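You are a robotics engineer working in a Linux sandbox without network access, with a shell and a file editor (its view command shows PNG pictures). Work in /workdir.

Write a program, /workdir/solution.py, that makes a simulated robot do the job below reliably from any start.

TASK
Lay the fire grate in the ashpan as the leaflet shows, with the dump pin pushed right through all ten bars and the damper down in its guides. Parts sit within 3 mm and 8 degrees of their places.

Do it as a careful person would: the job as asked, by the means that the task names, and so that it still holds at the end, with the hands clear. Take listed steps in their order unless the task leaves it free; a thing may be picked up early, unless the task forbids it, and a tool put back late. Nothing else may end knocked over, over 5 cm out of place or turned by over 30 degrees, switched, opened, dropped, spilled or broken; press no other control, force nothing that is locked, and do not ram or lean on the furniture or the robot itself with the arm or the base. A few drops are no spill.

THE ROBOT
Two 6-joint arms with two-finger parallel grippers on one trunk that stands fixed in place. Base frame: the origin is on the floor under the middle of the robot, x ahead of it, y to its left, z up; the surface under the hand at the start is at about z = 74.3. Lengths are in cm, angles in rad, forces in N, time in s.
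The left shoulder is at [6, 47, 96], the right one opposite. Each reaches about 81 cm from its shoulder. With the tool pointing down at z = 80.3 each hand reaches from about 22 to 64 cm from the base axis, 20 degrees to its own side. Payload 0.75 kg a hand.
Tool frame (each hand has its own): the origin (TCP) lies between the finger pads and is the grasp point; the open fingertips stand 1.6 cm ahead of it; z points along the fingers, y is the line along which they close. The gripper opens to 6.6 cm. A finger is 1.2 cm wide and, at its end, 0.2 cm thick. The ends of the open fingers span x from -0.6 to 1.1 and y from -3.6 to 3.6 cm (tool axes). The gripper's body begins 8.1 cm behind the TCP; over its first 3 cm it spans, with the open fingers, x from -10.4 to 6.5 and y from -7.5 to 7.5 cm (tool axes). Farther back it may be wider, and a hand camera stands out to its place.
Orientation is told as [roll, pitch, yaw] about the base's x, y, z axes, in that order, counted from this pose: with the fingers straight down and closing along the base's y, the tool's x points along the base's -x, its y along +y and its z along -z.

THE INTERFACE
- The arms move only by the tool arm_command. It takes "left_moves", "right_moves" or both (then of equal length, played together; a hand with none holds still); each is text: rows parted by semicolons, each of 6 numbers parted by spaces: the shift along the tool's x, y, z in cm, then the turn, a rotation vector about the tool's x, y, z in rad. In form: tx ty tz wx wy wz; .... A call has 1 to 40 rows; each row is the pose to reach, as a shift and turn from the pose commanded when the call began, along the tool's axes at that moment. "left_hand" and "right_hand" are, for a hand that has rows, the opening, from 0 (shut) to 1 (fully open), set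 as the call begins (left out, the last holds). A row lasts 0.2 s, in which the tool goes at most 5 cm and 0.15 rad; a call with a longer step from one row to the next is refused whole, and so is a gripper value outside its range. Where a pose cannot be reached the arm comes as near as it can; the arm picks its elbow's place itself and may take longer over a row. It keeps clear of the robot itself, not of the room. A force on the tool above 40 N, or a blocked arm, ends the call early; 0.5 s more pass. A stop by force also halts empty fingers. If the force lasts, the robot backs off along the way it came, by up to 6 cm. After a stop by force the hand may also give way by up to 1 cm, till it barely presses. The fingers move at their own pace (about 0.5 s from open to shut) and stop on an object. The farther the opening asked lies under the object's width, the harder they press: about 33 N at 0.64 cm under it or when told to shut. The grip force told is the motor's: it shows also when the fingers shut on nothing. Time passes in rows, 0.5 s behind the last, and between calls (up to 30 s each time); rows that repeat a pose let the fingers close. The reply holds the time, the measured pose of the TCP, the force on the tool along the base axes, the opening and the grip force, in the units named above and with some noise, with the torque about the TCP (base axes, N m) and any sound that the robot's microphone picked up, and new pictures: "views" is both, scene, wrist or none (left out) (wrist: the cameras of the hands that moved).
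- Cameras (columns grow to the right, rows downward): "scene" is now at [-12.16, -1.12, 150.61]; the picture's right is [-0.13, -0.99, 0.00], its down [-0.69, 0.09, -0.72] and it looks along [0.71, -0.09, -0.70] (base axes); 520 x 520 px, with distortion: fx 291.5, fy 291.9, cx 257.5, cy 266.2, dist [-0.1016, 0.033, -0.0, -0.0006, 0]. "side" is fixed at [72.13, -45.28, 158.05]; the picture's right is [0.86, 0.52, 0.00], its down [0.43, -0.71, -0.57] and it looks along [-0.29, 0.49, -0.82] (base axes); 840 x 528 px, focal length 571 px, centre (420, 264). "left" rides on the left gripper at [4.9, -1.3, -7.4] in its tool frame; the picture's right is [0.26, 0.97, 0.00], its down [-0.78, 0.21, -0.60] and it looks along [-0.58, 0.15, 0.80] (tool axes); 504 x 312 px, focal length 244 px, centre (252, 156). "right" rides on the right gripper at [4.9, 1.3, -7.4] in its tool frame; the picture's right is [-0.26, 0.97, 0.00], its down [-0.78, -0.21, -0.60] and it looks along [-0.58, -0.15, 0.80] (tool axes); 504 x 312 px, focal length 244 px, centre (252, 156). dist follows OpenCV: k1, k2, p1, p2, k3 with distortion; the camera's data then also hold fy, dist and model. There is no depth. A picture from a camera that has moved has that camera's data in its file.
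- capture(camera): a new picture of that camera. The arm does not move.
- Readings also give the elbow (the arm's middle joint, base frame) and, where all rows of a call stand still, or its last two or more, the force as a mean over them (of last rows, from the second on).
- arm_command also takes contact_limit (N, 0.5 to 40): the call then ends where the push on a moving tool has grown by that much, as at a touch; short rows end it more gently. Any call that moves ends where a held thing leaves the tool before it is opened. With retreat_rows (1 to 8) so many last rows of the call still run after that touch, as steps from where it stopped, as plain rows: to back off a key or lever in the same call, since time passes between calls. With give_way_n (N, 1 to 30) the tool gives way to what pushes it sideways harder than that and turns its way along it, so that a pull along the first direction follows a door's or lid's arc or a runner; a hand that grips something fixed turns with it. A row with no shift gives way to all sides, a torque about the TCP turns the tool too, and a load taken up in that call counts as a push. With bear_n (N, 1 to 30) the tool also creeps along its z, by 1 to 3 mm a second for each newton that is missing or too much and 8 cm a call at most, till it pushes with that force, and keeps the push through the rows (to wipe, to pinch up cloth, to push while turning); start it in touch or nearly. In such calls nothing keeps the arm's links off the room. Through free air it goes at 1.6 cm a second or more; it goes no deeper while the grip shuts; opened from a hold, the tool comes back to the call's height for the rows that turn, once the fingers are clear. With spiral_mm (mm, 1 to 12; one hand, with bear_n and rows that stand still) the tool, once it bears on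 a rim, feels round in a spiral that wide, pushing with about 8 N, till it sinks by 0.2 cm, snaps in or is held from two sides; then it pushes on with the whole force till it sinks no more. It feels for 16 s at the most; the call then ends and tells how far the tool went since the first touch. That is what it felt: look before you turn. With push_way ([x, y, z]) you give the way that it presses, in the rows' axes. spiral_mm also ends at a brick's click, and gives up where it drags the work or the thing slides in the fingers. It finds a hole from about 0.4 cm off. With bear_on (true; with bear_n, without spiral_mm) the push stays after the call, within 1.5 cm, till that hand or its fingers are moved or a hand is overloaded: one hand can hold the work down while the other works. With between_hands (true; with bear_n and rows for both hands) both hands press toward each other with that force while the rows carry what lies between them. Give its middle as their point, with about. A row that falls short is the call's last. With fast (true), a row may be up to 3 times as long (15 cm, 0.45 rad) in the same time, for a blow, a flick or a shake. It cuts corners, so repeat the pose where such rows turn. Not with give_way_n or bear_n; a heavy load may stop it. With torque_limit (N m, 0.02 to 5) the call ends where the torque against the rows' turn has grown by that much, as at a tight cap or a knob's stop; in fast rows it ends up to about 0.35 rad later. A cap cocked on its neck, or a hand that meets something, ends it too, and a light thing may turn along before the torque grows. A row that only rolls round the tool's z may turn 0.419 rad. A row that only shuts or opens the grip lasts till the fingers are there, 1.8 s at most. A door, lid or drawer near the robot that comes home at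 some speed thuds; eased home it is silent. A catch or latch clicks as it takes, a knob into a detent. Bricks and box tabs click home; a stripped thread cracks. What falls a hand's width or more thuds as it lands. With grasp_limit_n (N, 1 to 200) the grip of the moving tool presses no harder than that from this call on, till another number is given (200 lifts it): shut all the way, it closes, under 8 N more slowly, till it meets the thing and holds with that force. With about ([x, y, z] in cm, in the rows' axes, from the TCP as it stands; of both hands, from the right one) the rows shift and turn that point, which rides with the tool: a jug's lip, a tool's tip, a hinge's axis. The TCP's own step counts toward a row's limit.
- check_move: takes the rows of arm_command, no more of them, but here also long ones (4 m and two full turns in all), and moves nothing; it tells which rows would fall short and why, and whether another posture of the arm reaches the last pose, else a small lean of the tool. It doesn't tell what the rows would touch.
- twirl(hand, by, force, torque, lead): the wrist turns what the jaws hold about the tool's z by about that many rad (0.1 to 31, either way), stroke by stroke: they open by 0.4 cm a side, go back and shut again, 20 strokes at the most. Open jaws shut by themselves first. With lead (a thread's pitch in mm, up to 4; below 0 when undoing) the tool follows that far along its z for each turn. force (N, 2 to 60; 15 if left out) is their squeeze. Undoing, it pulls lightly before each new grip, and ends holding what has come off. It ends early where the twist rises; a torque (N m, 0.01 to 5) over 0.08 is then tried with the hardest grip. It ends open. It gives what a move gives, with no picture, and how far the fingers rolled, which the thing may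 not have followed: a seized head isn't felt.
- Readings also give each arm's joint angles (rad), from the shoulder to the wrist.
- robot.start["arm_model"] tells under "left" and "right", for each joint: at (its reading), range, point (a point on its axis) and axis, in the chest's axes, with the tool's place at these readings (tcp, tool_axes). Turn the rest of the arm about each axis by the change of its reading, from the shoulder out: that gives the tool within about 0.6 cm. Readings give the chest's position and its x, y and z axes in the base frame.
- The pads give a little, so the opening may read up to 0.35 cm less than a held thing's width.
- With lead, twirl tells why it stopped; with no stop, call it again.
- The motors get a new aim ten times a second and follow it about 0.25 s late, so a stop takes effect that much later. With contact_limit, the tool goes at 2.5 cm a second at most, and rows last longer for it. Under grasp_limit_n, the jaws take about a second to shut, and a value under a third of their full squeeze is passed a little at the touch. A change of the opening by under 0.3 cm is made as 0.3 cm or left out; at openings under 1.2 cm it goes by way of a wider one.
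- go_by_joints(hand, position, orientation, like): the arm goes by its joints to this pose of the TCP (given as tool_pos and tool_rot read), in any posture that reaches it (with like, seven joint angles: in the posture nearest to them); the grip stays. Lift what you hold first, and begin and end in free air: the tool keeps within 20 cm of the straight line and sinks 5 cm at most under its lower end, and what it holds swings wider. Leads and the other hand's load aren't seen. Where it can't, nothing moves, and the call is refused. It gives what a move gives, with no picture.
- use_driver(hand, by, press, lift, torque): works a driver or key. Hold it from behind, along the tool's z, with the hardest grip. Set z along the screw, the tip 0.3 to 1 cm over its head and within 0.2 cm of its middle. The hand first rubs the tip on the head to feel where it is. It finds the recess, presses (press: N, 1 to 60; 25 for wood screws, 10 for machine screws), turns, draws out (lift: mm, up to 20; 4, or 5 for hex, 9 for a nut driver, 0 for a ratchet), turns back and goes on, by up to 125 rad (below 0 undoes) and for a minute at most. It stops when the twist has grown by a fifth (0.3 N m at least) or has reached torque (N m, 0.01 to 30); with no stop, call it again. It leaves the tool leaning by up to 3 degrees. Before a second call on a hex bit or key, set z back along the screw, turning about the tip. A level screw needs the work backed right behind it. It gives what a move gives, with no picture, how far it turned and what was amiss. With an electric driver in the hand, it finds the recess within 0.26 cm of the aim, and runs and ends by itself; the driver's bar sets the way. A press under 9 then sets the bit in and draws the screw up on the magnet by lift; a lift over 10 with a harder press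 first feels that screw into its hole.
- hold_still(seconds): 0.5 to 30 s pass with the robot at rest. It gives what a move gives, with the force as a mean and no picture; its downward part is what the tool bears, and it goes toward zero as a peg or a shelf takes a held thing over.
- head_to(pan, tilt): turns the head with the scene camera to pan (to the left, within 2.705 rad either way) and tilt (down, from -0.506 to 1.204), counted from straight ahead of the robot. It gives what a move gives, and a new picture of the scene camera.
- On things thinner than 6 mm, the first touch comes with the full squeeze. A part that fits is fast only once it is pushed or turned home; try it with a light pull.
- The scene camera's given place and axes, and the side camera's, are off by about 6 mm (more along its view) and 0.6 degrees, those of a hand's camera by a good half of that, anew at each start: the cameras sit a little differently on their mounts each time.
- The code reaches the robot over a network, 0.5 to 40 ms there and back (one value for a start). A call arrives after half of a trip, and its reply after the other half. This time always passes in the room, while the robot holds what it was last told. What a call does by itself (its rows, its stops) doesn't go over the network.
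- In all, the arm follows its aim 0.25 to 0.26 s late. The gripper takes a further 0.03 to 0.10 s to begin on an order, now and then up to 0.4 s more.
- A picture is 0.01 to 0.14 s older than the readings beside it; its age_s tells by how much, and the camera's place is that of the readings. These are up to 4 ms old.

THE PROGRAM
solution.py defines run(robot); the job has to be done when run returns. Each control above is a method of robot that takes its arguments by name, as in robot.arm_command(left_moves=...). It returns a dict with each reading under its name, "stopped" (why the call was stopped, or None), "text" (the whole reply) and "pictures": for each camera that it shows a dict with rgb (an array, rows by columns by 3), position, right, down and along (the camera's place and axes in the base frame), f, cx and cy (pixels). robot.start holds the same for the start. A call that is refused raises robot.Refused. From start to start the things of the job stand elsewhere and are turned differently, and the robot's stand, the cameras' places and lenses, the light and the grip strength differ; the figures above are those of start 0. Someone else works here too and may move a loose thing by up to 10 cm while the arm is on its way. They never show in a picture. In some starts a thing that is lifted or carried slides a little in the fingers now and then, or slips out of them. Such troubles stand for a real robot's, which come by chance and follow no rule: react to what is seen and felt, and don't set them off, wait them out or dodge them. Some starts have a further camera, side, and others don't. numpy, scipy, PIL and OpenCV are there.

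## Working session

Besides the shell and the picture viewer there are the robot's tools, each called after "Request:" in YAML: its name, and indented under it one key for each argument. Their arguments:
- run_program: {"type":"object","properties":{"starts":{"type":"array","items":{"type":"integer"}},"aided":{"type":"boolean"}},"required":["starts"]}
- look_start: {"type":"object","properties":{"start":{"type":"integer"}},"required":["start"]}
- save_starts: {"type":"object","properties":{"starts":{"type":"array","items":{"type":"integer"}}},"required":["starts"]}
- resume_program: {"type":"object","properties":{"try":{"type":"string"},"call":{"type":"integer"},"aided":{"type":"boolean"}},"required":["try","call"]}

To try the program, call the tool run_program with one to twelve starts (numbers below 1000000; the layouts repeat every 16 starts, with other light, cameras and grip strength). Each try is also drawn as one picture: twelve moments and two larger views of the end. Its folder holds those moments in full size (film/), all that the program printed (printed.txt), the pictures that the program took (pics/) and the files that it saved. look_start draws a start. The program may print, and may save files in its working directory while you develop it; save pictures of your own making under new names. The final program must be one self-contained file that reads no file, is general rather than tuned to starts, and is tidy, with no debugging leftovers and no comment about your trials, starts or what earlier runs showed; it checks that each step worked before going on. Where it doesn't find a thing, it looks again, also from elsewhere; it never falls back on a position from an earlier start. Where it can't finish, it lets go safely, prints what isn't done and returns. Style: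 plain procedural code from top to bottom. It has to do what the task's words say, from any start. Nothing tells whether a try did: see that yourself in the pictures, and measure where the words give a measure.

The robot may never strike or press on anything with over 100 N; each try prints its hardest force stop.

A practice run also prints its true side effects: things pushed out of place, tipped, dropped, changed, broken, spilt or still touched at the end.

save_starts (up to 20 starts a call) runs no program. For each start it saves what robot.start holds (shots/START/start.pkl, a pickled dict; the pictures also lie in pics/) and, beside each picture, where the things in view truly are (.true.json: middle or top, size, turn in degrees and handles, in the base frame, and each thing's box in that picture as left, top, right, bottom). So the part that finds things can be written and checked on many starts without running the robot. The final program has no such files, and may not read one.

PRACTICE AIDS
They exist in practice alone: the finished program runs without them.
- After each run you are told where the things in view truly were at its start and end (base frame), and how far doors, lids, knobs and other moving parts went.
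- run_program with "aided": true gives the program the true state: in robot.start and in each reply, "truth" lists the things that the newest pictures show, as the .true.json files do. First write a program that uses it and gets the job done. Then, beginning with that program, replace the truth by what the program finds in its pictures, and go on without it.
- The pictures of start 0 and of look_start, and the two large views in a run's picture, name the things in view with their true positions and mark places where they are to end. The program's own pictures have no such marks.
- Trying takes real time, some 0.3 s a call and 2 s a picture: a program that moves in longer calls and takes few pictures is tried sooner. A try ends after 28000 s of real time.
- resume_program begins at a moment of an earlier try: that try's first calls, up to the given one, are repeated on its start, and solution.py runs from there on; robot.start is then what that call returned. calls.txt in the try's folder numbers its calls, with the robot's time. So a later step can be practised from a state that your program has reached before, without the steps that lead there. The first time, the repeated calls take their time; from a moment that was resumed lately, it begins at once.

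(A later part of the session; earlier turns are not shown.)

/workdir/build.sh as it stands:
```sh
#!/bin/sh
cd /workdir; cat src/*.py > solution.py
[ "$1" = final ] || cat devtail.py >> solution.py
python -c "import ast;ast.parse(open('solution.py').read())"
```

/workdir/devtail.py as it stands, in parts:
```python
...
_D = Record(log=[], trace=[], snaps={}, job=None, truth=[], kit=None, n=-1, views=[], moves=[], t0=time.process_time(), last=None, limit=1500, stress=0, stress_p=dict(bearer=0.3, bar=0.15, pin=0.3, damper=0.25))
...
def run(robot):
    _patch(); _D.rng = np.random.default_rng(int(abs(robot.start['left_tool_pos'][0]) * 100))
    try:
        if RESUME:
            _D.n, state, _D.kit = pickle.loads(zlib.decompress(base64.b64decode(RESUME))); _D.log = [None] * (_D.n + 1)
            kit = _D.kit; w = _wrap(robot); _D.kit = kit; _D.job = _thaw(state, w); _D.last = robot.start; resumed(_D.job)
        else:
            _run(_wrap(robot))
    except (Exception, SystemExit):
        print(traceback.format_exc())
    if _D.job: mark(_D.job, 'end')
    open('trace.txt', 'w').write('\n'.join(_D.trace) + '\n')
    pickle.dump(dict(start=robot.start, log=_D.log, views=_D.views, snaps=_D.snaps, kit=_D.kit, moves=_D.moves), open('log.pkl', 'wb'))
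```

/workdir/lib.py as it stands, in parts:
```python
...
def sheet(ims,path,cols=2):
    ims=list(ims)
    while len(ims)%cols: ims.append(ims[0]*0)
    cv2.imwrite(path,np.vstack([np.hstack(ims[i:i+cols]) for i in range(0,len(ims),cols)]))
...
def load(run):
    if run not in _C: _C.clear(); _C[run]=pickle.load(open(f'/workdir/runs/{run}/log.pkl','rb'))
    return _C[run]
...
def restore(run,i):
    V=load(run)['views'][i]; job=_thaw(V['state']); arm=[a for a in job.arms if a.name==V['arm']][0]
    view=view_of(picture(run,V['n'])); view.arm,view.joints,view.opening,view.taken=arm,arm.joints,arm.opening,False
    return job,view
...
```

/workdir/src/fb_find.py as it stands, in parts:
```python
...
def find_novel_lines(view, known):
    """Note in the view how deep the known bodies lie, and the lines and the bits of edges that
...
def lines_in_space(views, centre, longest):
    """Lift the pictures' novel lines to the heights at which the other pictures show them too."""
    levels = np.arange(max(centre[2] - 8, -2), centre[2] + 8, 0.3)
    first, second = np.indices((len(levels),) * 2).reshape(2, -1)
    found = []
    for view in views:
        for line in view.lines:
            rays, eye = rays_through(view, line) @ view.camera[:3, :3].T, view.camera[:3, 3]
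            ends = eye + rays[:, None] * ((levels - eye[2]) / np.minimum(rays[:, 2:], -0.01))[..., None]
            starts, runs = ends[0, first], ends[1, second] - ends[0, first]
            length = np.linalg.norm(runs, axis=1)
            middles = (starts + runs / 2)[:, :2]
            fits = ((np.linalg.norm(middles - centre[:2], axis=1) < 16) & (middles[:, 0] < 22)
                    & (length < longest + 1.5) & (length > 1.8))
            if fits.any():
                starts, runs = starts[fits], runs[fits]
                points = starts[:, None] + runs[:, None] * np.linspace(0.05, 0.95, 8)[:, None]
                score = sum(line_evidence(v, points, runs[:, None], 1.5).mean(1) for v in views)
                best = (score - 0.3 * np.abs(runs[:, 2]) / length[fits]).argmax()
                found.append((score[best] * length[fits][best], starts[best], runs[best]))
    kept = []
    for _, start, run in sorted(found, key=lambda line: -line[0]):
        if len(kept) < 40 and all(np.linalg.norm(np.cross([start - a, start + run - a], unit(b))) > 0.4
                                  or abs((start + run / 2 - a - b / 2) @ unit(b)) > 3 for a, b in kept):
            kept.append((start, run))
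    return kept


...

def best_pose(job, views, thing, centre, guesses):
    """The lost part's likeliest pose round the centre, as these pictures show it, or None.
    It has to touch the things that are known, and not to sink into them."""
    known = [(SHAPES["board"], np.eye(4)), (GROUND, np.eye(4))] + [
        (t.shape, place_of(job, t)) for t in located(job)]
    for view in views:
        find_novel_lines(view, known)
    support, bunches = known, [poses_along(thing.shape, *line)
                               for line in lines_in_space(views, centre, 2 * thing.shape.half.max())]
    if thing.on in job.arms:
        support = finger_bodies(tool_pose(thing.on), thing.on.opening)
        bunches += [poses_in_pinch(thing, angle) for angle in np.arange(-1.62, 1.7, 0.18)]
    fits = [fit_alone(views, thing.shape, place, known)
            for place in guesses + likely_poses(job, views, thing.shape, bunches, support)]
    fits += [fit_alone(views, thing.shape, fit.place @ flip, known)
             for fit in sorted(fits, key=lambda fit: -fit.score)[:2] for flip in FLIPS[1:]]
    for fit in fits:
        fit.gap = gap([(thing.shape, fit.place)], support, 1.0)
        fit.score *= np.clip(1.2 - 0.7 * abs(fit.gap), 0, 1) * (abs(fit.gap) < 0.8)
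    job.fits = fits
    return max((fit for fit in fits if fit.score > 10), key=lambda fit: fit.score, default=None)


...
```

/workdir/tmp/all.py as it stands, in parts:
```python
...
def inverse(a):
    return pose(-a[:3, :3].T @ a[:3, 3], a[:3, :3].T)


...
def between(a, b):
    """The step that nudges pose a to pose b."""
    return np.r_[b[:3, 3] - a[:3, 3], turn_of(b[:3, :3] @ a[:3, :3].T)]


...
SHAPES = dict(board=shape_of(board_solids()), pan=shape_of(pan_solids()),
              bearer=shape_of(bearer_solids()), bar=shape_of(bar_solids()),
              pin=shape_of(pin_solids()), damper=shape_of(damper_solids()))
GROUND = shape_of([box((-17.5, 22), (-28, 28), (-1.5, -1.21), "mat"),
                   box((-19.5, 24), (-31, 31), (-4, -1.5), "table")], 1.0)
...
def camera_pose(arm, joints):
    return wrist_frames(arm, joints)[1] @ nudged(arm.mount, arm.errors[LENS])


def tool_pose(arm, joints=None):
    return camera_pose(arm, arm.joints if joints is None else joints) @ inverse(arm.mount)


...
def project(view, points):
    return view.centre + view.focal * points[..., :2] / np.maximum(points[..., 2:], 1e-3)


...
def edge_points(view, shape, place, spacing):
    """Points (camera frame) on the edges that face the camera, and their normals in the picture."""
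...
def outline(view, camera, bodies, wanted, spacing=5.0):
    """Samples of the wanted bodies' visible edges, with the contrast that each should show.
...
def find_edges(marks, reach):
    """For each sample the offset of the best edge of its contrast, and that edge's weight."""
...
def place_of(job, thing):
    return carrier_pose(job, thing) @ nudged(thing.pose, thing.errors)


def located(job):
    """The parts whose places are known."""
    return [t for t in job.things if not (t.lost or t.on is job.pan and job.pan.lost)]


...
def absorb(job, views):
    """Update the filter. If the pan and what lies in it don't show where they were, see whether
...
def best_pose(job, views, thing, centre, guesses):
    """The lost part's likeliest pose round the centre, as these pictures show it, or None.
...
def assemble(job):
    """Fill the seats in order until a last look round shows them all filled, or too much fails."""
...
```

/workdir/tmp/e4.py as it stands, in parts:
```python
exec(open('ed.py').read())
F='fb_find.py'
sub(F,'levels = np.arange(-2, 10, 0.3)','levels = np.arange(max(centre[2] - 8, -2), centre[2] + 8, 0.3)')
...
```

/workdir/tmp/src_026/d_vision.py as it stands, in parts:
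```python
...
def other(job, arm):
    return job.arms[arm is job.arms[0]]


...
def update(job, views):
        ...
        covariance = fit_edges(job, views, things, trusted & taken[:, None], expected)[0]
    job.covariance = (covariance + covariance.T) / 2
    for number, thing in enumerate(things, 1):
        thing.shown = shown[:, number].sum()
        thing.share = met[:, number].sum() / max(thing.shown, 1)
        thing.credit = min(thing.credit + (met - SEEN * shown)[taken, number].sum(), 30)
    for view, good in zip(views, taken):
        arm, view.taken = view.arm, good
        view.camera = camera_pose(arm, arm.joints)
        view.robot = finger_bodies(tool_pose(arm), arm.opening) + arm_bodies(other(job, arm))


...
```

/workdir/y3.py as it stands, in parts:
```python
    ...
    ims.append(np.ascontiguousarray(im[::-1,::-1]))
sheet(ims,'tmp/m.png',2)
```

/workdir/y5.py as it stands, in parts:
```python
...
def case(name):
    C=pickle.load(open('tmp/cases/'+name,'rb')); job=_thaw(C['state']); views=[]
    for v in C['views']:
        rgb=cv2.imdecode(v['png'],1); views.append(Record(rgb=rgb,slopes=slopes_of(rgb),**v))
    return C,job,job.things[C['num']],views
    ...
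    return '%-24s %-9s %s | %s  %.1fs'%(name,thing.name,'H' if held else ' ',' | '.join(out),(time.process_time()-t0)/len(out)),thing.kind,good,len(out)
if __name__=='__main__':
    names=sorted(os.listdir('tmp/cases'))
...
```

```bash
cd /workdir; ./build.sh; cut -c1-210 runs/027_start13/trace.txt | head -60
```

```text
36 l take_stock/free_arm/glide 10 tip [12.14 15.11 14.78] miss [-0.    0.11 -0.14] [-1 -3  8 -2 -5 -3] o 0.56 t 78.5 
36 MARK search bearer 2 cpu 0
38 r look_at/travel/go_to 21 tip [ 6.6  -0.44 22.53] miss [-0.2   0.03 -0.05] [  3 -11  22   2 -16  -8] o 6.6 t 84.7 
39 r take_stock/search/views_round LOOK 39 #0  [ 0.03 -0.02 -0.02] 12:100/29
39       held bearer 2 at [12.215 13.565 15.641  0.002  0.011 -0.003] change [0. 0. 0. 0. 0. 0.] 
40 r look_at/travel/go_to 11 tip [-2.09  8.01 22.69] miss [ 0.25 -0.2  -0.22] [-2  6 -5 -9  8  5] o 6.6 t 88.0 
41 r take_stock/search/views_round LOOK 41 #1  [-0.    0.01 -0.01] 1:80/35
41       held bearer 2 at [12.223 13.635 15.866  0.005  0.01  -0.004] change [0. 0. 0. 0. 0. 0.] 
42 r look_at/travel/go_to 8 tip [ 3.01  1.47 22.47] miss [-0.03  0.08  0.01] [ 1  4 -9  0  9  1] o 6.6 t 90.8 
43 r take_stock/search/views_round LOOK 43 #2  [ 0.   -0.01 -0.01] 
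43       held bearer 2 at [12.246 13.584 16.017  0.006  0.007 -0.004] change [0. 0. 0. 0. 0. 0.] 
44 r look_at/travel/go_to 8 tip [ 3.55 10.55 14.82] miss [0.01 0.04 0.42] [-1 -7  3  1 -4 -1] o 6.6 t 100.7 
45 r take_stock/search/views_round LOOK 45 #3 NOT TAKEN [-0. -0. -0.] 
45       held bearer 2 at [12.27  13.531 16.398  0.003  0.    -0.005] change [0. 0. 0. 0. 0. 0.] 
46 r look_at/travel/go_to 5 tip [ 5.33  8.96 17.81] miss [-0.13 -0.01 -0.71] [ 2  6  7 -2 -5  5] o 6.6 t 102.8 
47 r take_stock/search/views_round LOOK 47 #4  [-0.  0. -0.] 
47       held bearer 2 at [12.297 13.541 16.449  0.003 -0.    -0.006] change [0. 0. 0. 0. 0. 0.] 
48 l carry/travel/go_to 13 tip [ 9.71 11.47  6.01] miss [-0.22  0.03 -0.41] [ 0  3  7  4 -2  1] o 0.56 t 121.6 
49 l set_down/steer/glide 9 tip [10.01 11.17  3.63] miss [-0.51  0.34 -2.03] [  3  35 -10 -19   8   6] o 0.56 t 124.3 
50 l take_stock/set_down/let_go open 1.31 -> 1.28 force 0.7
51 l set_down/let_go/glide 5 tip [ 9.07 13.14  2.85] miss [ 0.45 -0.22  1.65] [ -2 -26  -1  10   1   2] o 1.24 t 127.8 
51 MARK stock cpu 23
52 l lay/park/go_to 20 tip [-19.51  39.72  25.77] miss [ 0.15  0.09 -0.87] [-7 31  6  1 -6 -7] o 1.24 t 133.6 
53 r grasp/travel/go_to 16 tip [ 12.23 -16.68   3.28] miss [ 0.27 -0.02  0.74] [-4 -7 -9  6 10 -5] o 2.2 t 138.0 
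54 r lay/grasp/spot LOOK 54 #5  [ 0.07 -0.02 -0.02] 1:62/186 3:100/56 4:96/59 5:92/26
55 r lay/grasp/glide 3 tip [ 12.63 -15.99   2.79] miss [-0.12  0.1  -0.17] [  1  -3  15   9 -13  -6] o 2.2 t 139.8 
56 r lay/grasp/spot LOOK 56 #6  [-0.02  0.   -0.02] 1:70/182 3:97/34 4:96/54
57 r lay/grasp/glide 4 tip [ 12.62 -15.17   1.48] miss [-0.1  -0.02 -0.07] [ 2  2 -5 -8  7  9] o 2.2 t 141.9 
58 r assemble/lay/grasp open 0 -> 0.56 force 28.9
59 r lay/lift/glide 7 tip [ 12.22 -15.22   4.68] miss [0.34 0.1  0.81] [  0 -10  -5   0  -2   5] o 0.56 t 145.8 
60 r lift/holding/spot LOOK 60 #7  [ 0.01  0.02 -0.01] 0:96/59 1:76/173 3:100/39 4:97/39
60       held bearer 1 at [ 12.223 -13.668   5.103  -0.021   0.004   0.002] change [ 0.034 -0.005 -0.042  0.007  0.013  0.003] 
60 MARK bearer 1 lifted cpu 25
61 r carry/travel/go_to 9 tip [ 3.81 -1.63  9.01] miss [ 0.18  0.07 -0.38] [ -3  16 -16   8   5  -6] o 0.56 t 149.3 
62 l post_watcher/travel/go_to 15 tip [-4.56 10.35 15.23] miss [-0.27 -0.34  0.12] [ 8 -1 -2  1  1  2] o 6.6 t 153.3 
64 lr line_up/holding/spot LOOK 63 #8  [ 0.01 -0.03  0.03] [-0.01 -0.01 -0.03] 0:92/440 1:75/301 8:89/29 13:95/45 14:91/34
64       held bearer 1 at [ 3.725 -0.186  9.268 -0.004  0.    -0.003] change [ 0.006 -0.01  -0.021 -0.001  0.     0.003] 
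65 r line_up/steer/glide 4 tip [ 4.18 -1.5   6.8 ] miss [-0.2  -0.04  0.12] [ 2 -9 14 -2 -4  2] o 0.56 t 155.8 
66 r line_up/steer/settle 1 tip [ 4.1  -1.48  6.79] miss [-0.11 -0.01  0.02] [ 1 -3  6  1 -1  3] o 0.56 t 156.9 
67 r line_up/steer/settle 1 tip [ 4.06 -1.47  6.81] miss [-0.07 -0.05 -0.04] [ 1 -1  2 -5  1  2] o 0.56 t 158.1 
68 r line_up/steer/settle 1 tip [ 4.06 -1.48  6.79] miss [-0.08 -0.02  0.  ] [ 0  0 -1  0  5  1] o 0.56 t 159.2 
69 r line_up/steer/settle 1 tip [ 3.92 -1.54  6.78] miss [ 0.06  0.02 -0.  ] [-1 -2  5  4 -8 -7] o 0.56 t 160.3 
71 lr line_up/holding/spot LOOK 70 #10  [-0.01 -0.   -0.  ] [-0.01  0.   -0.  ] 0:91/433 1:72/293 8:86/23 14:88/36
71       held bearer 1 at [ 3.934 -0.04   7.249 -0.001  0.022 -0.   ] change [ 0.007 -0.003 -0.004 -0.001  0.001  0.001] 
72 r lower_in/steer/glide 7 tip [ 4.06 -1.48  4.1 ] miss [-0.08 -0.05 -0.33] [ 0  2  7  1 -6 -9] o 0.56 t 163.3 
73 r lower_in/steer/glide 1 tip [ 4.07 -1.52  3.97] miss [-0.09 -0.01 -0.21] [ 2  3 -1 -6  1  0] o 0.56 t 164.4 
74 r lower_in/steer/glide 1 tip [ 4.07 -1.51  3.98] miss [-0.09 -0.02 -0.21] [ 2  4 -3 -8  3  5] o 0.56 t 165.6 
75 r lower_in/steer/glide 1 tip [ 4.07 -1.51  3.97] miss [-0.09 -0.02 -0.21] [ 1  5 -4 -5  5  2] o 0.56 t 166.7 
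77 lr lower_in/holding/spot LOOK 76 #12  [-0.02  0.    0.  ] [-0.01  0.    0.01] 0:78/432 1:71/279 8:82/23 14:89/37
77       held bearer 1 at [ 4.086 -0.027  4.475  0.02  -0.002 -0.007] change [ 0.004 -0.01  -0.011  0.001 -0.014  0.004] 
78 r lay/lower_in/let_go open 1.31 -> 1.28 force 0.1
79 r lower_in/let_go/glide 5 tip [ 3.99 -2.94  6.2 ] miss [-0.01 -0.11  0.35] [-5 -6  3 10  7  6] o 1.28 t 171.1 
81 lr lay/lower_in/spot LOOK 80 #14  [-0.01  0.   -0.  ] [-0.02 -0.   -0.01] 0:81/456 1:75/276 8:69/23 14:86/37
81 bearer 1 True 2.4 rr [-0.01 -0.02  0.05]
81 MARK search bearer 2 cpu 28
82 l look_at/travel/go_to 14 tip [-0.39  8.16 14.91] miss [ 0.14 -0.02  0.03] [-1  4 -7 -2  4  5] o 6.6 t 175.6 
83 l take_stock/search/views_round LOOK 83 #16  [ 0.03 -0.03 -0.01] 0:97/138 1:88/144 8:98/57 9:100/78 10:98/94 11:100/66 12:100/29
85 l look_at/travel/go_to 27 tip [10.34 18.86 15.81] miss [0.06 0.03 0.01] [ 0  2 -4 -2  3  2] o 6.6 t 183.2 
86 l take_stock/search/views_round LOOK 86 #17  [ 0.03 -0.02 -0.01] 0:86/251 1:74/75 8:100/29 10:94/36 11:90/74 12:100/61
88 l look_at/travel/go_to 22 tip [ 1.52 17.   14.23] miss [-0.04 -0.    0.01] [-1 -2  4  5 -2 -4] o 6.6 t 189.9 
```

```bash
cd /workdir; cat > y7.py <<'E'
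exec(open('lib.py').read())
run='027_start13'
D=load(run)
for n in range(36,49):
    r=D['log'][n]['r']; print(n,D['log'][n]['name'],r['t'],r['left_tool_pos'],r['left_tool_rot'],r['left_joint angles'])
views=[]
for i in range(5):
    j,v=restore(run,i); absorb(j,[v]); v.hand=tool_pose(j.arms[1]); views.append(v)
job=j; thing=job.things[2]; last=place_of(job,thing)
known = [(SHAPES["board"], np.eye(4)), (GROUND, np.eye(4))] + [(t.shape, place_of(job, t)) for t in located(job)]
for mode in (0,1):
    if mode:
        for v in views:
            M=tool_pose(thing.on)@inverse(v.hand); v.camera=M@v.camera; v.robot=[(s,M@p) for s,p in v.robot]
    for sub in (views[:3],views):
        fit=best_pose(job,sub,thing,last[:3,3],[last])
        print(mode,len(sub),[(round(f.score),f.shown,between(np.eye(4),f.place).round(2).tolist()) for f in sorted(job.fits,key=lambda f:-f.score)[:2]])
P=max(job.fits,key=lambda f:f.score).place
ims=[]
for v in views:
    s=1.6
    im=cv2.resize(v.rgb[...,::-1],None,fx=s,fy=s,interpolation=cv2.INTER_CUBIC)
    m=outline(v,v.camera,[(thing.shape,P)]+known+v.robot,[0],3.0); off,found=find_edges(m,2)
    for q,o,fo in zip(m.pixels,off,found): cv2.circle(im,tuple(int(round(x)) for x in ((q+0.5)*s-0.5)*4),4,(0,255,0) if fo>0 and abs(o)<1 else (0,0,255),-1,cv2.LINE_AA,2)
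    for b in v.robot[2:4]:
        pts,_=edge_points(v,b[0],inverse(v.camera)@b[1],3.0)
        for q in project(v,pts): cv2.circle(im,tuple(int(round(x)) for x in ((q+0.5)*s-0.5)*4),3,(255,255,0),-1,cv2.LINE_AA,2)
    ims.append(np.ascontiguousarray(im[::-1,::-1]))
sheet(ims,'tmp/m.png',2)
E
python y7.py
```

```text
36 arm_command 78.5 [58.15, 15.76, 91.66] [-0.087, -0.506, -1.499] [0.384, 0.913, 0.0, 0.677, 0.497, 1.419, -1.182]
37 arm_command 83.5 [58.21, 15.74, 91.97] [-0.08, -0.508, -1.503] [0.384, 0.909, 0.0, 0.675, 0.496, 1.419, -1.182]
38 arm_command 84.7 [58.21, 15.73, 92.02] [-0.078, -0.51, -1.503] [0.384, 0.908, 0.0, 0.675, 0.496, 1.419, -1.182]Traceback (most recent call last):
  File "/workdir/y7.py", line 5, in <module>
    r=D['log'][n]['r']; print(n,D['log'][n]['name'],r['t'],r['left_tool_pos'],r['left_tool_rot'],r['left_joint angles'])
                                                    ~^^^^^
KeyError: 't'
```

View /workdir/tmp/m.png

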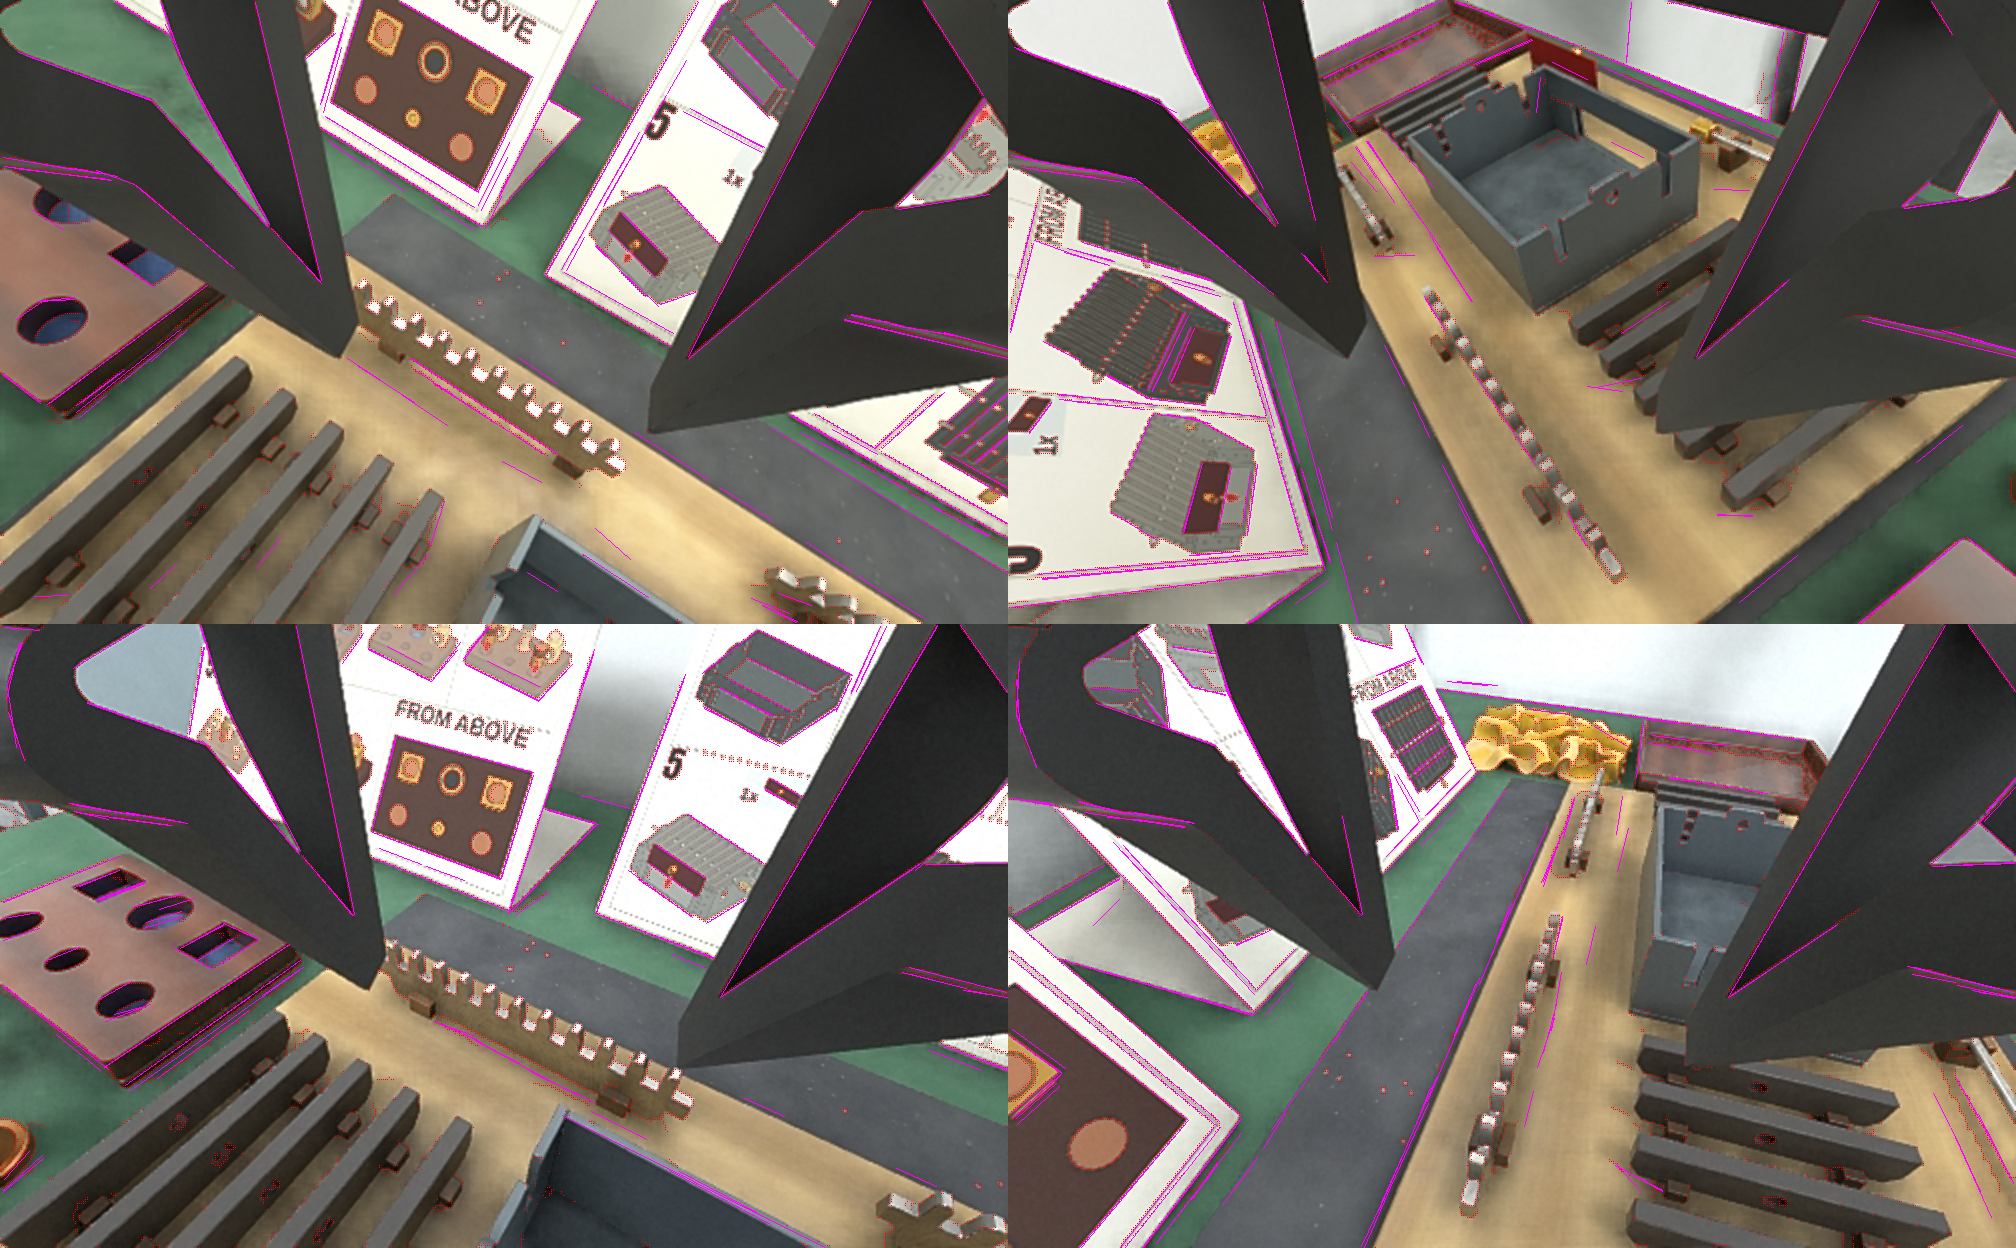

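```bash
cd /workdir; sed -i "s/    r=D\['log'\]\[n\]\['r'\]; print(n,/    r=D['log'][n]['r']; 't' in r and print(n,/" y7.py; python y7.py
```

```text
36 arm_command 78.5 [58.15, 15.76, 91.66] [-0.087, -0.506, -1.499] [0.384, 0.913, 0.0, 0.677, 0.497, 1.419, -1.182]
37 arm_command 83.5 [58.21, 15.74, 91.97] [-0.08, -0.508, -1.503] [0.384, 0.909, 0.0, 0.675, 0.496, 1.419, -1.182]
38 arm_command 84.7 [58.21, 15.73, 92.02] [-0.078, -0.51, -1.503] [0.384, 0.908, 0.0, 0.675, 0.496, 1.419, -1.182]
40 arm_command 88.0 [58.22, 15.8, 92.25] [-0.077, -0.507, -1.504] [0.384, 0.908, 0.0, 0.668, 0.492, 1.426, -1.178]
42 arm_command 90.8 [58.24, 15.75, 92.4] [-0.073, -0.506, -1.506] [0.386, 0.906, 0.0, 0.667, 0.492, 1.426, -1.178]
44 arm_command 100.7 [58.26, 15.7, 92.77] [-0.066, -0.51, -1.51] [0.386, 0.901, 0.0, 0.663, 0.492, 1.426, -1.178]
46 arm_command 102.8 [58.29, 15.71, 92.82] [-0.065, -0.51, -1.512] [0.386, 0.899, 0.0, 0.663, 0.49, 1.426, -1.178]
48 arm_command 121.6 [55.68, 12.05, 82.9] [-0.056, -0.518, -1.513] [0.463, 0.925, 0.0, 0.955, 0.536, 1.103, -1.274]
0 3 [(114, 550, [12.32, 14.35, 13.15, 0.1, 0.43, -3.11]), (108, 552, [12.28, 14.33, 13.18, 0.28, -0.04, 0.0])]
0 5 [(2, 1155, [12.17, 14.32, 13.6, -0.06, 0.48, -3.09]), (0, 223, [12.23, 26.86, 15.56, -0.43, 0.65, -0.4])]
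1 3 [(188, 556, [12.36, 14.24, 13.74, -0.09, -0.43, 3.11]), (188, 555, [12.36, 14.23, 13.74, 0.27, -0.06, -0.0])]
1 5 [(359, 1168, [12.38, 14.29, 13.74, 0.28, -0.06, 0.0]), (359, 1166, [12.38, 14.29, 13.74, 0.1, 0.44, -3.11])]
```

```bash
cd /workdir; cat > tmp/e5.py <<'E'
exec(open('ed.py').read())
sub('d_vision.py','''        view.camera = camera_pose(arm, arm.joints)
''','''        view.camera, view.partner = camera_pose(arm, arm.joints), tool_pose(other(job, arm))
''')
sub('fb_find.py','''def best_pose(job''','''def keep_pace(view, arm):
    """A waiting arm creeps. Shift an earlier picture's place along with what that arm holds."""
    crept, view.partner = tool_pose(arm) @ inverse(view.partner), tool_pose(arm)
    view.camera, view.robot = crept @ view.camera, [(s, crept @ place) for s, place in view.robot]


def best_pose(job''')
sub('fb_find.py','''    for view in views:
        find_novel_lines(view, known)
''','''    for view in views:
        if thing.on in job.arms:
            keep_pace(view, thing.on)
        find_novel_lines(view, known)
''')
E
python tmp/e5.py; cat > tmp/r1.py <<'E'
def resumed(job):
    _D.limit = _D.n + 75
    assemble(job)
E
python resume.py 026_start13 35 tmp/r1.py
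```

```text
(no output)
```

Request:
resume_program:
  try: "026_start13"
  call: 36

```text
start 13: the program ran to its end; ended at 327 s after 75 calls; force stops 0; side effects: none; picture: runs/028_start13/film.png
truly, at the start (base frame, cm): notched bearer middle [58.5, 13.5, 77.4], turned -90.0 degrees; notched bearer middle [58.5, -13.5, 77.4], turned -90.0 degrees; fire bar middle [46.0, 12.8, 76.7], turned -90.0 degrees; fire bar middle [46.0, 15.7, 76.7], turned -90.0 degrees; fire bar middle [46.0, 18.6, 76.7], turned -90.0 degrees; fire bar middle [46.0, 21.5, 76.7], turned -90.0 degrees; fire bar middle [46.0, 24.4, 76.7], turned -90.0 degrees; fire bar middle [46.0, -12.8, 76.7], turned -90.0 degrees; fire bar middle [46.0, -15.7, 76.7], turned -90.0 degrees; fire bar middle [46.0, -18.6, 76.7], turned -90.0 degrees; fire bar middle [46.0, -21.5, 76.7], turned -90.0 degrees; fire bar middle [46.0, -24.4, 76.7], turned -90.0 degrees; damper middle [33.4, -15.0, 77.7], turned -90.0 degrees; dump pin middle [33.4, 13.5, 77.2], turned 0.0 degrees; ashpan middle [45.6, 0.0, 79.0], turned -90.0 degrees; grate kit board middle [46.0, 0.0, 75.9], turned -90.0 degrees
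truly, at the end (base frame, cm): notched bearer middle [35.8, 0.4, 77.4], turned -90.0 degrees; notched bearer middle [58.5, -13.5, 77.4], turned -90.0 degrees; fire bar middle [46.0, 12.8, 76.7], turned -90.0 degrees; fire bar middle [46.0, 15.7, 76.7], turned -90.0 degrees; fire bar middle [46.0, 18.6, 76.7], turned -90.0 degrees; fire bar middle [46.0, 21.5, 76.7], turned -90.0 degrees; fire bar middle [46.0, 24.4, 76.7], turned -90.0 degrees; fire bar middle [46.0, -12.8, 76.7], turned -90.0 degrees; fire bar middle [46.0, -15.7, 76.7], turned -90.0 degrees; fire bar middle [46.0, -18.6, 76.7], turned -90.0 degrees; fire bar middle [46.0, -21.5, 76.7], turned -90.0 degrees; fire bar middle [46.0, -24.4, 76.7], turned -90.0 degrees; damper middle [33.4, -15.0, 77.7], turned -90.0 degrees; dump pin middle [33.4, 13.5, 77.2], turned 0.0 degrees; ashpan middle [45.6, 0.0, 79.0], turned -90.0 degrees; grate kit board middle [46.0, 0.0, 75.9], turned -90.0 degrees
search bearer 2 True [12.35  14.268 13.735  0.096  0.436 -3.109] [(346, 1159, -0.06), (346, 1158, -0.06), (345, 1157, -0.06), (337, 1160, -0.06)]
bearer 2 False 0.3 ll 
search bearer 2 True [ 4.117  0.186 14.045  0.049  0.262 -3.128] [(392, 1508, -0.03), (391, 1510, -0.03), (390, 1509, -0.03), (389, 1505, -0.03)]
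set down bearer 2
search bearer 2 True [-10.223   0.428   1.911   0.     -0.003  -3.138] [(541, 1991, -0.01), (541, 1991, -0.01), (541, 1991, -0.01), (540, 1991, -0.01)]
Traceback (most recent call last):
  File "solution.py", line 2410, in run
    kit = _D.kit; w = _wrap(robot); _D.kit = kit; _D.job = _thaw(state, w); _D.last = robot.start; resumed(_D.job)
                                                                                                   ~~~~~~~^^^^^^^^
  File "solution.py", line 2421, in resumed
    assemble(job)
    ~~~~~~~~^^^^^
  File "solution.py", line 2276, in assemble
    ok = lay(job, thing, seat, plan)
  File "solution.py", line 2220, in lay
    if not (grasp(job, thing, pick.arm, pick.grip, pick.opening) and (begun or lift(job, thing))):
            ~~~~~^^^^^^^^^^^^^^^^^^^^^^^^^^^^^^^^^^^^^^^^^^^^^^^
  File "solution.py", line 1783, in grasp
    if not spot(job, [arm], thing, SLIPPED if offered else ON_THE_BOARD, not offered):
           ~~~~^^^^^^^^^^^^^^^^^^^^^^^^^^^^^^^^^^^^^^^^^^^^^^^^^^^^^^^^^^^^^^^^^^^^^^
  File "solution.py", line 1744, in spot
    views, errors, covariance = [snap(job, arm) for arm in eyes], job.errors.copy(), job.covariance
                                 ~~~~^^^^^^^^^^
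  File "solution.py", line 2388, in _snap
    v = _sn(job, arm, *a); v.n = _D.n; return v
  File "solution.py", line 772, in snap
    view = view_of(job.robot.capture(camera=arm.name)["pictures"][arm.name])
                   ~~~~~~~~~~~~~~~~~^^^^^^^^^^^^^^^^^
  File "solution.py", line 2354, in call
    if _D.n > _D.limit: raise SystemExit
                        ^^^^^^^^^^^^^^^^
SystemExit
```

```bash
cd /workdir; ./build.sh; cut -c1-200 runs/028_start13/trace.txt | sed -n 16,90p; grep -n "MARK\|STRESS\|True\|False" runs/026_start1/trace.txt | sed -n 20,50p | cut -c1-120
```

```text
47 r take_stock/search/views_round LOOK 47 #4  [-0.02  0.   -0.02] 
47       held bearer 2 at [12.265 13.53  16.438  0.003  0.    -0.006] change [0. 0. 0. 0. 0. 0.] 
47 MARK stock cpu 23
49 r carry/travel/go_to 24 tip [-19.48 -39.52  25.06] miss [-0.03 -0.26 -0.04] [-13   3  -1   3   7 -10] o 6.6 t 126.1 
50 l carry/travel/go_to 16 tip [ 3.97  1.49 11.27] miss [ 0.08 -0.18 -0.28] [ -2  18 -23   7  14   8] o 0.56 t 130.5 
51 r post_watcher/travel/go_to 15 tip [ -3.53 -11.44  15.11] miss [-0.24  0.27  0.23] [ 8 -6  1 -4 -2  8] o 6.6 t 134.5 
53 rl line_up/holding/spot LOOK 52 #5  [-0.01  0.06  0.03] [ 0.   -0.02  0.02] 0:92/341 1:83/212 2:77/315 3:100/44 4:81/58 5:96/31 7:65/29 10:96/33 11:100/28 12:100/24 14:95/40
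53       held bearer 2 at [ 3.827  0.21   9.097  0.01  -0.088  3.123] change [ 0.1   -0.049  0.006  0.024  0.051 -0.004] 
54 l line_up/steer/glide 4 tip [4.21 1.28 9.32] miss [-0.17  0.1  -0.01] [ 2 -9 16 -1 -8 -3] o 0.56 t 137.0 
55 l line_up/steer/settle 1 tip [4.12 1.35 9.04] miss [-0.05 -0.04  0.13] [ 1 -2 -1  0  3  5] o 0.56 t 138.1 
56 l line_up/steer/settle 1 tip [4.09 1.28 9.11] miss [0.03 0.01 0.  ] [ 0  1 -2 -3  1  0] o 0.56 t 139.2 
58 rl line_up/holding/spot LOOK 57 #7  [-0.    0.    0.01] [-0.01 -0.01  0.01] 0:87/385 1:84/204 !2:39/325 3:100/44 4:77/57 5:95/21 10:97/34 11:100/28 12:100/24 14:96/25
58       held bearer 2 at [ 4.02  -0.127  7.207 -0.019 -0.015 -3.139] change [ 0.    -0.    -0.002  0.    -0.    -0.   ] 
58 rl line_up/holding/spot LOOK 57 #9  [-0.    0.    0.01] [-0.   -0.01  0.  ] 0:89/376 1:84/199 2:75/320 3:97/44 4:77/57 5:95/21 10:97/34 11:100/28 12:100/24 14:100/25
58       held bearer 2 at [ 3.969 -0.016  7.089  0.064 -0.095  3.139] change [ 0.166 -0.045 -0.016  0.019  0.07  -0.023] 
59 l line_up/steer/glide 1 tip [4.13 1.45 9.05] miss [-0.11 -0.05  0.28] [ 1 -7  7  8  0  1] o 0.56 t 142.3 
60 l line_up/steer/settle 1 tip [4.1  1.36 9.46] miss [-0.08  0.06 -0.13] [-1  0  3  0  2 -2] o 0.56 t 143.4 
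61 l line_up/steer/settle 1 tip [4.02 1.38 9.4 ] miss [-0.01  0.04 -0.09] [ 0  2 -2 -4  2  2] o 0.56 t 144.6 
63 rl line_up/holding/spot LOOK 62 #11 NOT TAKEN [-0.   -0.01  0.  ] [-0.   -0.01  0.  ] 0:84/318 1:59/182 !2:26/330 3:95/45 4:89/59 10:97/35 11:100/29 12:96/26 14:100/22
63       held bearer 2 at [ 3.993 -0.042  7.465  0.003 -0.008 -3.14 ] change [-0.001  0.     0.003  0.    -0.    -0.   ] 
63 rl line_up/holding/spot LOOK 62 #13  [-0.01 -0.01  0.  ] [ 0.   -0.    0.03] 0:78/351 1:61/177 2:54/252 3:97/44 4:89/59 10:97/35 11:100/29 12:96/26 14:100/21
63       held bearer 2 at [ 4.033 -1.226  6.904  0.01   0.239 -3.117] change [-0.242  0.038  1.309 -0.014  0.158 -0.006] 
64 l take_stock/free_arm/glide 10 tip [ 3.86  1.49 14.5 ] miss [ 0.16 -0.11 -0.07] [  2   8 -16 -15   2   9] o 0.56 t 149.3 
64 MARK search bearer 2 cpu 29
66 r look_at/travel/go_to 24 tip [  7.34 -11.55  24.63] miss [0.03 0.02 0.01] [ 1  3 -6 -3  4  5] o 6.6 t 156.1 
67 r take_stock/search/views_round LOOK 67 #15  [ 0.05  0.07 -0.  ] 0:87/243 3:72/47 4:100/30 5:96/30 6:56/32 9:92/27 13:95/20
67       held bearer 2 at [ 3.948 -1.251 12.402  0.012  0.22  -3.116] change [ 0.002  0.     0.001 -0.     0.     0.   ] 
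69 r look_at/travel/go_to 37 tip [-6.87  1.51 24.71] miss [-0.05 -0.03 -0.14] [ 1 -1  7 -2 -4  1] o 6.6 t 166.0 
70 r take_stock/search/views_round LOOK 70 #16  [-0.01  0.    0.02] 0:86/232 1:50/55 3:100/25 14:96/52
70       held bearer 2 at [ 3.983 -1.25  12.874  0.018  0.223 -3.118] change [-0.     0.     0.001 -0.     0.    -0.   ] 
71 r look_at/travel/go_to 19 tip [ -4.27 -11.26  22.98] miss [ 0.09  0.03 -0.31] [ 1  7 -1 -5 -2  3] o 6.6 t 171.0 
72 r take_stock/search/views_round LOOK 72 #17  [0.01 0.02 0.02] 0:81/210 1:81/107 9:100/33 10:100/23 13:100/24
72       held bearer 2 at [ 4.015 -1.286 13.1    0.023  0.222 -3.121] change [-0.002  0.     0.001  0.    -0.     0.   ] 
74 r look_at/travel/go_to 27 tip [ 1.94 -3.22 28.47] miss [-0.06 -0.02  0.01] [ 1 -5  8 -3 -6  2] o 6.6 t 178.6 
75 r take_stock/search/views_round LOOK 75 #18  [-0.01 -0.02 -0.02] 0:84/212 1:85/77 3:97/43 4:100/42 5:97/47 6:100/40 7:100/38 8:92/28 9:100/20 13:100/50 14:97/35
75       held bearer 2 at [ 4.044 -1.338 13.332  0.03   0.216 -3.12 ] change [ 0.002  0.    -0.    -0.     0.    -0.   ] 
78 r look_at/travel/go_to 45 tip [ 5.9  -5.72 21.01] miss [ 0.03 -0.08 -0.01] [-3  1 -1  5  3 -6] o 6.6 t 200.5 
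79 r take_stock/search/views_round LOOK 79 #19  [ 0.02 -0.   -0.01] 0:81/254 3:90/31 9:89/29 10:100/24 13:95/22
79       held bearer 2 at [ 4.082 -1.382 13.727  0.038  0.211 -3.12 ] change [ 0.001  0.    -0.001 -0.     0.    -0.   ] 
81 r look_at/travel/go_to 29 tip [-3.25 -0.81 20.04] miss [ 0.   -0.11 -0.11] [ -1  -5  13  -3 -11   1] o 6.6 t 208.6 
82 r take_stock/search/views_round LOOK 82 #20  [ 0.01  0.04 -0.  ] 0:84/178 1:76/123 3:95/47 4:97/44 5:100/28
82       held bearer 2 at [ 4.106 -1.364 13.824  0.039  0.212 -3.12 ] change [ 0.    -0.     0.001  0.     0.     0.   ] 
83 r look_at/travel/go_to 10 tip [-0.54 -5.59 20.07] miss [-0.03  0.03 -0.14] [ 0  4 -2  3  3 -9] o 6.6 t 211.8 
84 r take_stock/search/views_round LOOK 84 #21  [ 0.   -0.02  0.02] 0:82/165 1:56/66 9:100/50 10:100/39 11:100/27
84       held bearer 2 at [ 4.091 -1.387 13.844  0.039  0.212 -3.121] change [-0.     0.     0.001  0.    -0.    -0.   ] 
84 MARK stock cpu 64
85 l carry/travel/go_to 8 tip [-9.61  0.68 10.02] miss [-0.45  0.4  -0.32] [ -1  -6  21   7   3 -14] o 0.56 t 240.7 
86 l set_down/steer/glide 9 tip [-10.26   1.15   5.83] miss [ 0.2  -0.08 -0.12] [ -2   7 -12 -15   2  15] o 0.56 t 243.4 
87 l assemble/set_down/let_go open 1.31 -> 1.24 force 0.1
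88 l set_down/let_go/glide 5 tip [-10.34   3.54   7.91] miss [-0.11  0.12 -0.42] [ 2  5  5  6 -6 -6] o 1.24 t 246.7 
88 MARK search bearer 2 cpu 68
90 l look_at/travel/go_to 26 tip [-20.89   0.24  14.84] miss [ 0.11 -0.04 -0.06] [ 0  0  3 -4 -7  8] o 6.6 t 253.9 
91 l take_stock/search/views_round LOOK 91 #22  [-0.01  0.01 -0.03] 0:87/273 1:94/34 3:100/21 10:100/21 11:100/22 12:100/27 13:86/82
93 l look_at/travel/go_to 32 tip [-4.36  9.15 15.11] miss [-0.42  0.03 -0.32] [ 3 -3 17  6 -4  1] o 6.6 t 262.8 
94 l take_stock/search/views_round LOOK 94 #23  [-0.02 -0.02 -0.01] 0:89/297 1:81/22 13:90/54 14:97/35
95 l look_at/travel/go_to 11 tip [-16.59  10.24  13.59] miss [ 0.18 -0.17  0.12] [  1   5 -11  -6   5   1] o 6.6 t 266.3 
96 l take_stock/search/views_round LOOK 96 #24  [ 0.01 -0.01 -0.  ] 0:92/331 5:100/26 6:100/27 7:100/26 8:98/51 13:90/44 14:94/34
98 l look_at/travel/go_to 33 tip [-7.68  1.21 18.27] miss [0.1  0.07 0.09] [ -4   0  -1   6   2 -10] o 6.6 t 275.2 
99 l take_stock/search/views_round LOOK 99 #25  [-0.02  0.    0.01] 0:89/219 8:100/30 9:100/31 10:100/46 11:86/37 12:100/27 13:100/71
101 l look_at/travel/go_to 29 tip [-15.94   1.94   9.34] miss [-0.06  0.06  0.07] [ 1 -1 -2 -1  7  7] o 6.6 t 291.1 
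102 l take_stock/search/views_round LOOK 102 #26  [ 0.03 -0.   -0.03] 0:84/283 1:91/37 4:95/21 8:100/26 9:94/37 10:100/38 13:60/91
104 l look_at/travel/go_to 34 tip [-6.76  5.35  9.64] miss [-0.47  0.26 -0.2 ] [ 2  0  7  2 14  4] o 6.6 t 300.7 
105 l take_stock/search/views_round LOOK 105 #27  [0.01 0.02 0.01] 0:93/225 13:72/55 14:81/38
106 l look_at/travel/go_to 11 tip [-13.42   5.99   9.23] miss [ 0.22 -0.37  0.19] [ 1  1 -7  0 -9 -4] o 6.6 t 304.3 
107 l take_stock/search/views_round LOOK 107 #28  [-0.01 -0.02 -0.01] 0:90/391 1:80/21 5:96/31 6:91/34 7:100/32 !8:43/30 13:88/50 14:77/40
107 MARK stock cpu 95
108 r grasp/travel/go_to 10 tip [ 12.29 -16.93   3.67] miss [0.21 0.25 0.3 ] [  3   5 -19  -3   8  15] o 2.16 t 324.5 
109 r lay/grasp/spot LOOK 109 #29  [ 0.02 -0.05 -0.04] 1:67/177 3:98/62 4:96/61 5:85/28
110 r lay/grasp/glide 4 tip [ 12.59 -15.67   2.63] miss [-0.08 -0.22 -0.02] [ -1 -10  20  -2 -12  -6] o 2.16 t 326.6 
111 MARK end cpu 96
238:226 MARK stock cpu 118
251:237 MARK bar 6 lifted cpu 129
252:240 STRESS bar 6
254:241 MARK search bar 6 cpu 129
269:261 MARK stock cpu 146
280:270 MARK bar 5 lifted cpu 157
293:283 bar 5 True 2.0 rr [ 0.01 -0.01  0.01]
294:283 MARK stock cpu 160
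304:291 MARK bar 7 lifted cpu 170
318:305 bar 7 True 1.9 rr [ 0.01 -0.   -0.  ]
319:305 MARK stock cpu 173
331:315 MARK bar 8 lifted cpu 243
332:320 STRESS bar 8
334:321 MARK search bar 8 cpu 251
404:405 MARK stock cpu 346
414:419 STRESS bar 9
416:420 MARK search bar 9 cpu 399
431:437 MARK stock cpu 418
441:446 MARK bar 10 lifted cpu 469
475:478 bar 10 True 7.8 lr [-0.09  0.03 -0.03]
476:478 MARK stock cpu 481
487:488 MARK bar 9 lifted cpu 487
503:504 bar 9 True 3.8 ll [-0.03 -0.01  0.02]
504:504 MARK stock cpu 489
517:515 MARK bar 11 lifted cpu 494
531:529 bar 11 True 2.2 ll [-0.04  0.    0.01]
532:529 MARK stock cpu 496
543:538 MARK bar 12 lifted cpu 500
563:557 bar 12 True 2.1 ll [-0.02 -0.03  0.03]
564:557 MARK stock cpu 503
575:567 MARK bar 4 lifted cpu 513
```

```bash
cd /workdir; cat > y8.py <<'E'
import sys; a=sys.argv[1:]; sys.argv=['x']
src=open('y5.py').read(); exec(src[:src.index("if __name__")])
for name in a:
    C,job,thing,views=case(name+'.pkl'); thing=job.pan; T=place_of(job,thing); thing.lost=True
    for off in ((3,2,0),(-4,5,0)):
        t0=time.time()
        fit=best_pose(job,views,thing,T[:3,3]+off+2*Z,[]); print(name,fit and (round(fit.score),fit.shown,between(T,fit.place)),round(time.time()-t0,1))
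E
export OMP_NUM_THREADS=1 OPENBLAS_NUM_THREADS=1; python y8.py 026_start0_178 026_start1_241 023_start43_706 023_start47_26 022_start14_26 020_start4_572
```

```text
026_start0_178 (448, 1913, array([-0.006, -0.017, -0.037, -0.003,  0.003, -0.001])) 10.2
026_start0_178 (461, 1922, array([-0.003, -0.017, -0.031, -0.003,  0.002, -0.001])) 9.9
026_start1_241 (636, 2234, array([-0.015, -0.004, -0.013,  0.   ,  0.002,  0.   ])) 10.1
026_start1_241 (649, 2246, array([-0.01 , -0.006, -0.01 , -0.   ,  0.001,  0.   ])) 9.9
023_start43_706 (75, 2316, array([ 0.004, -0.007,  0.032,  0.   , -0.002, -0.001])) 10.9
023_start43_706 (82, 2335, array([ 0.004, -0.004,  0.033,  0.   , -0.002, -0.001])) 10.0
023_start47_26 (340, 901, array([ 0.04 ,  0.026,  0.015,  0.   , -0.005, -0.   ])) 8.2
023_start47_26 (313, 805, array([ 0.036,  0.032, -0.002,  0.002, -0.004, -0.001])) 8.0
022_start14_26 (518, 1423, array([-0.001,  0.019,  0.012,  0.001, -0.001,  0.001])) 8.9
022_start14_26 (499, 1341, array([-0.002,  0.016,  0.001,  0.001, -0.   ,  0.   ])) 7.4
020_start4_572 (392, 1891, array([-0.018,  0.024,  0.005,  0.002,  0.001, -0.003])) 10.7
020_start4_572 (415, 2006, array([-0.018,  0.024,  0.021,  0.001, -0.   , -0.003])) 11.1
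```

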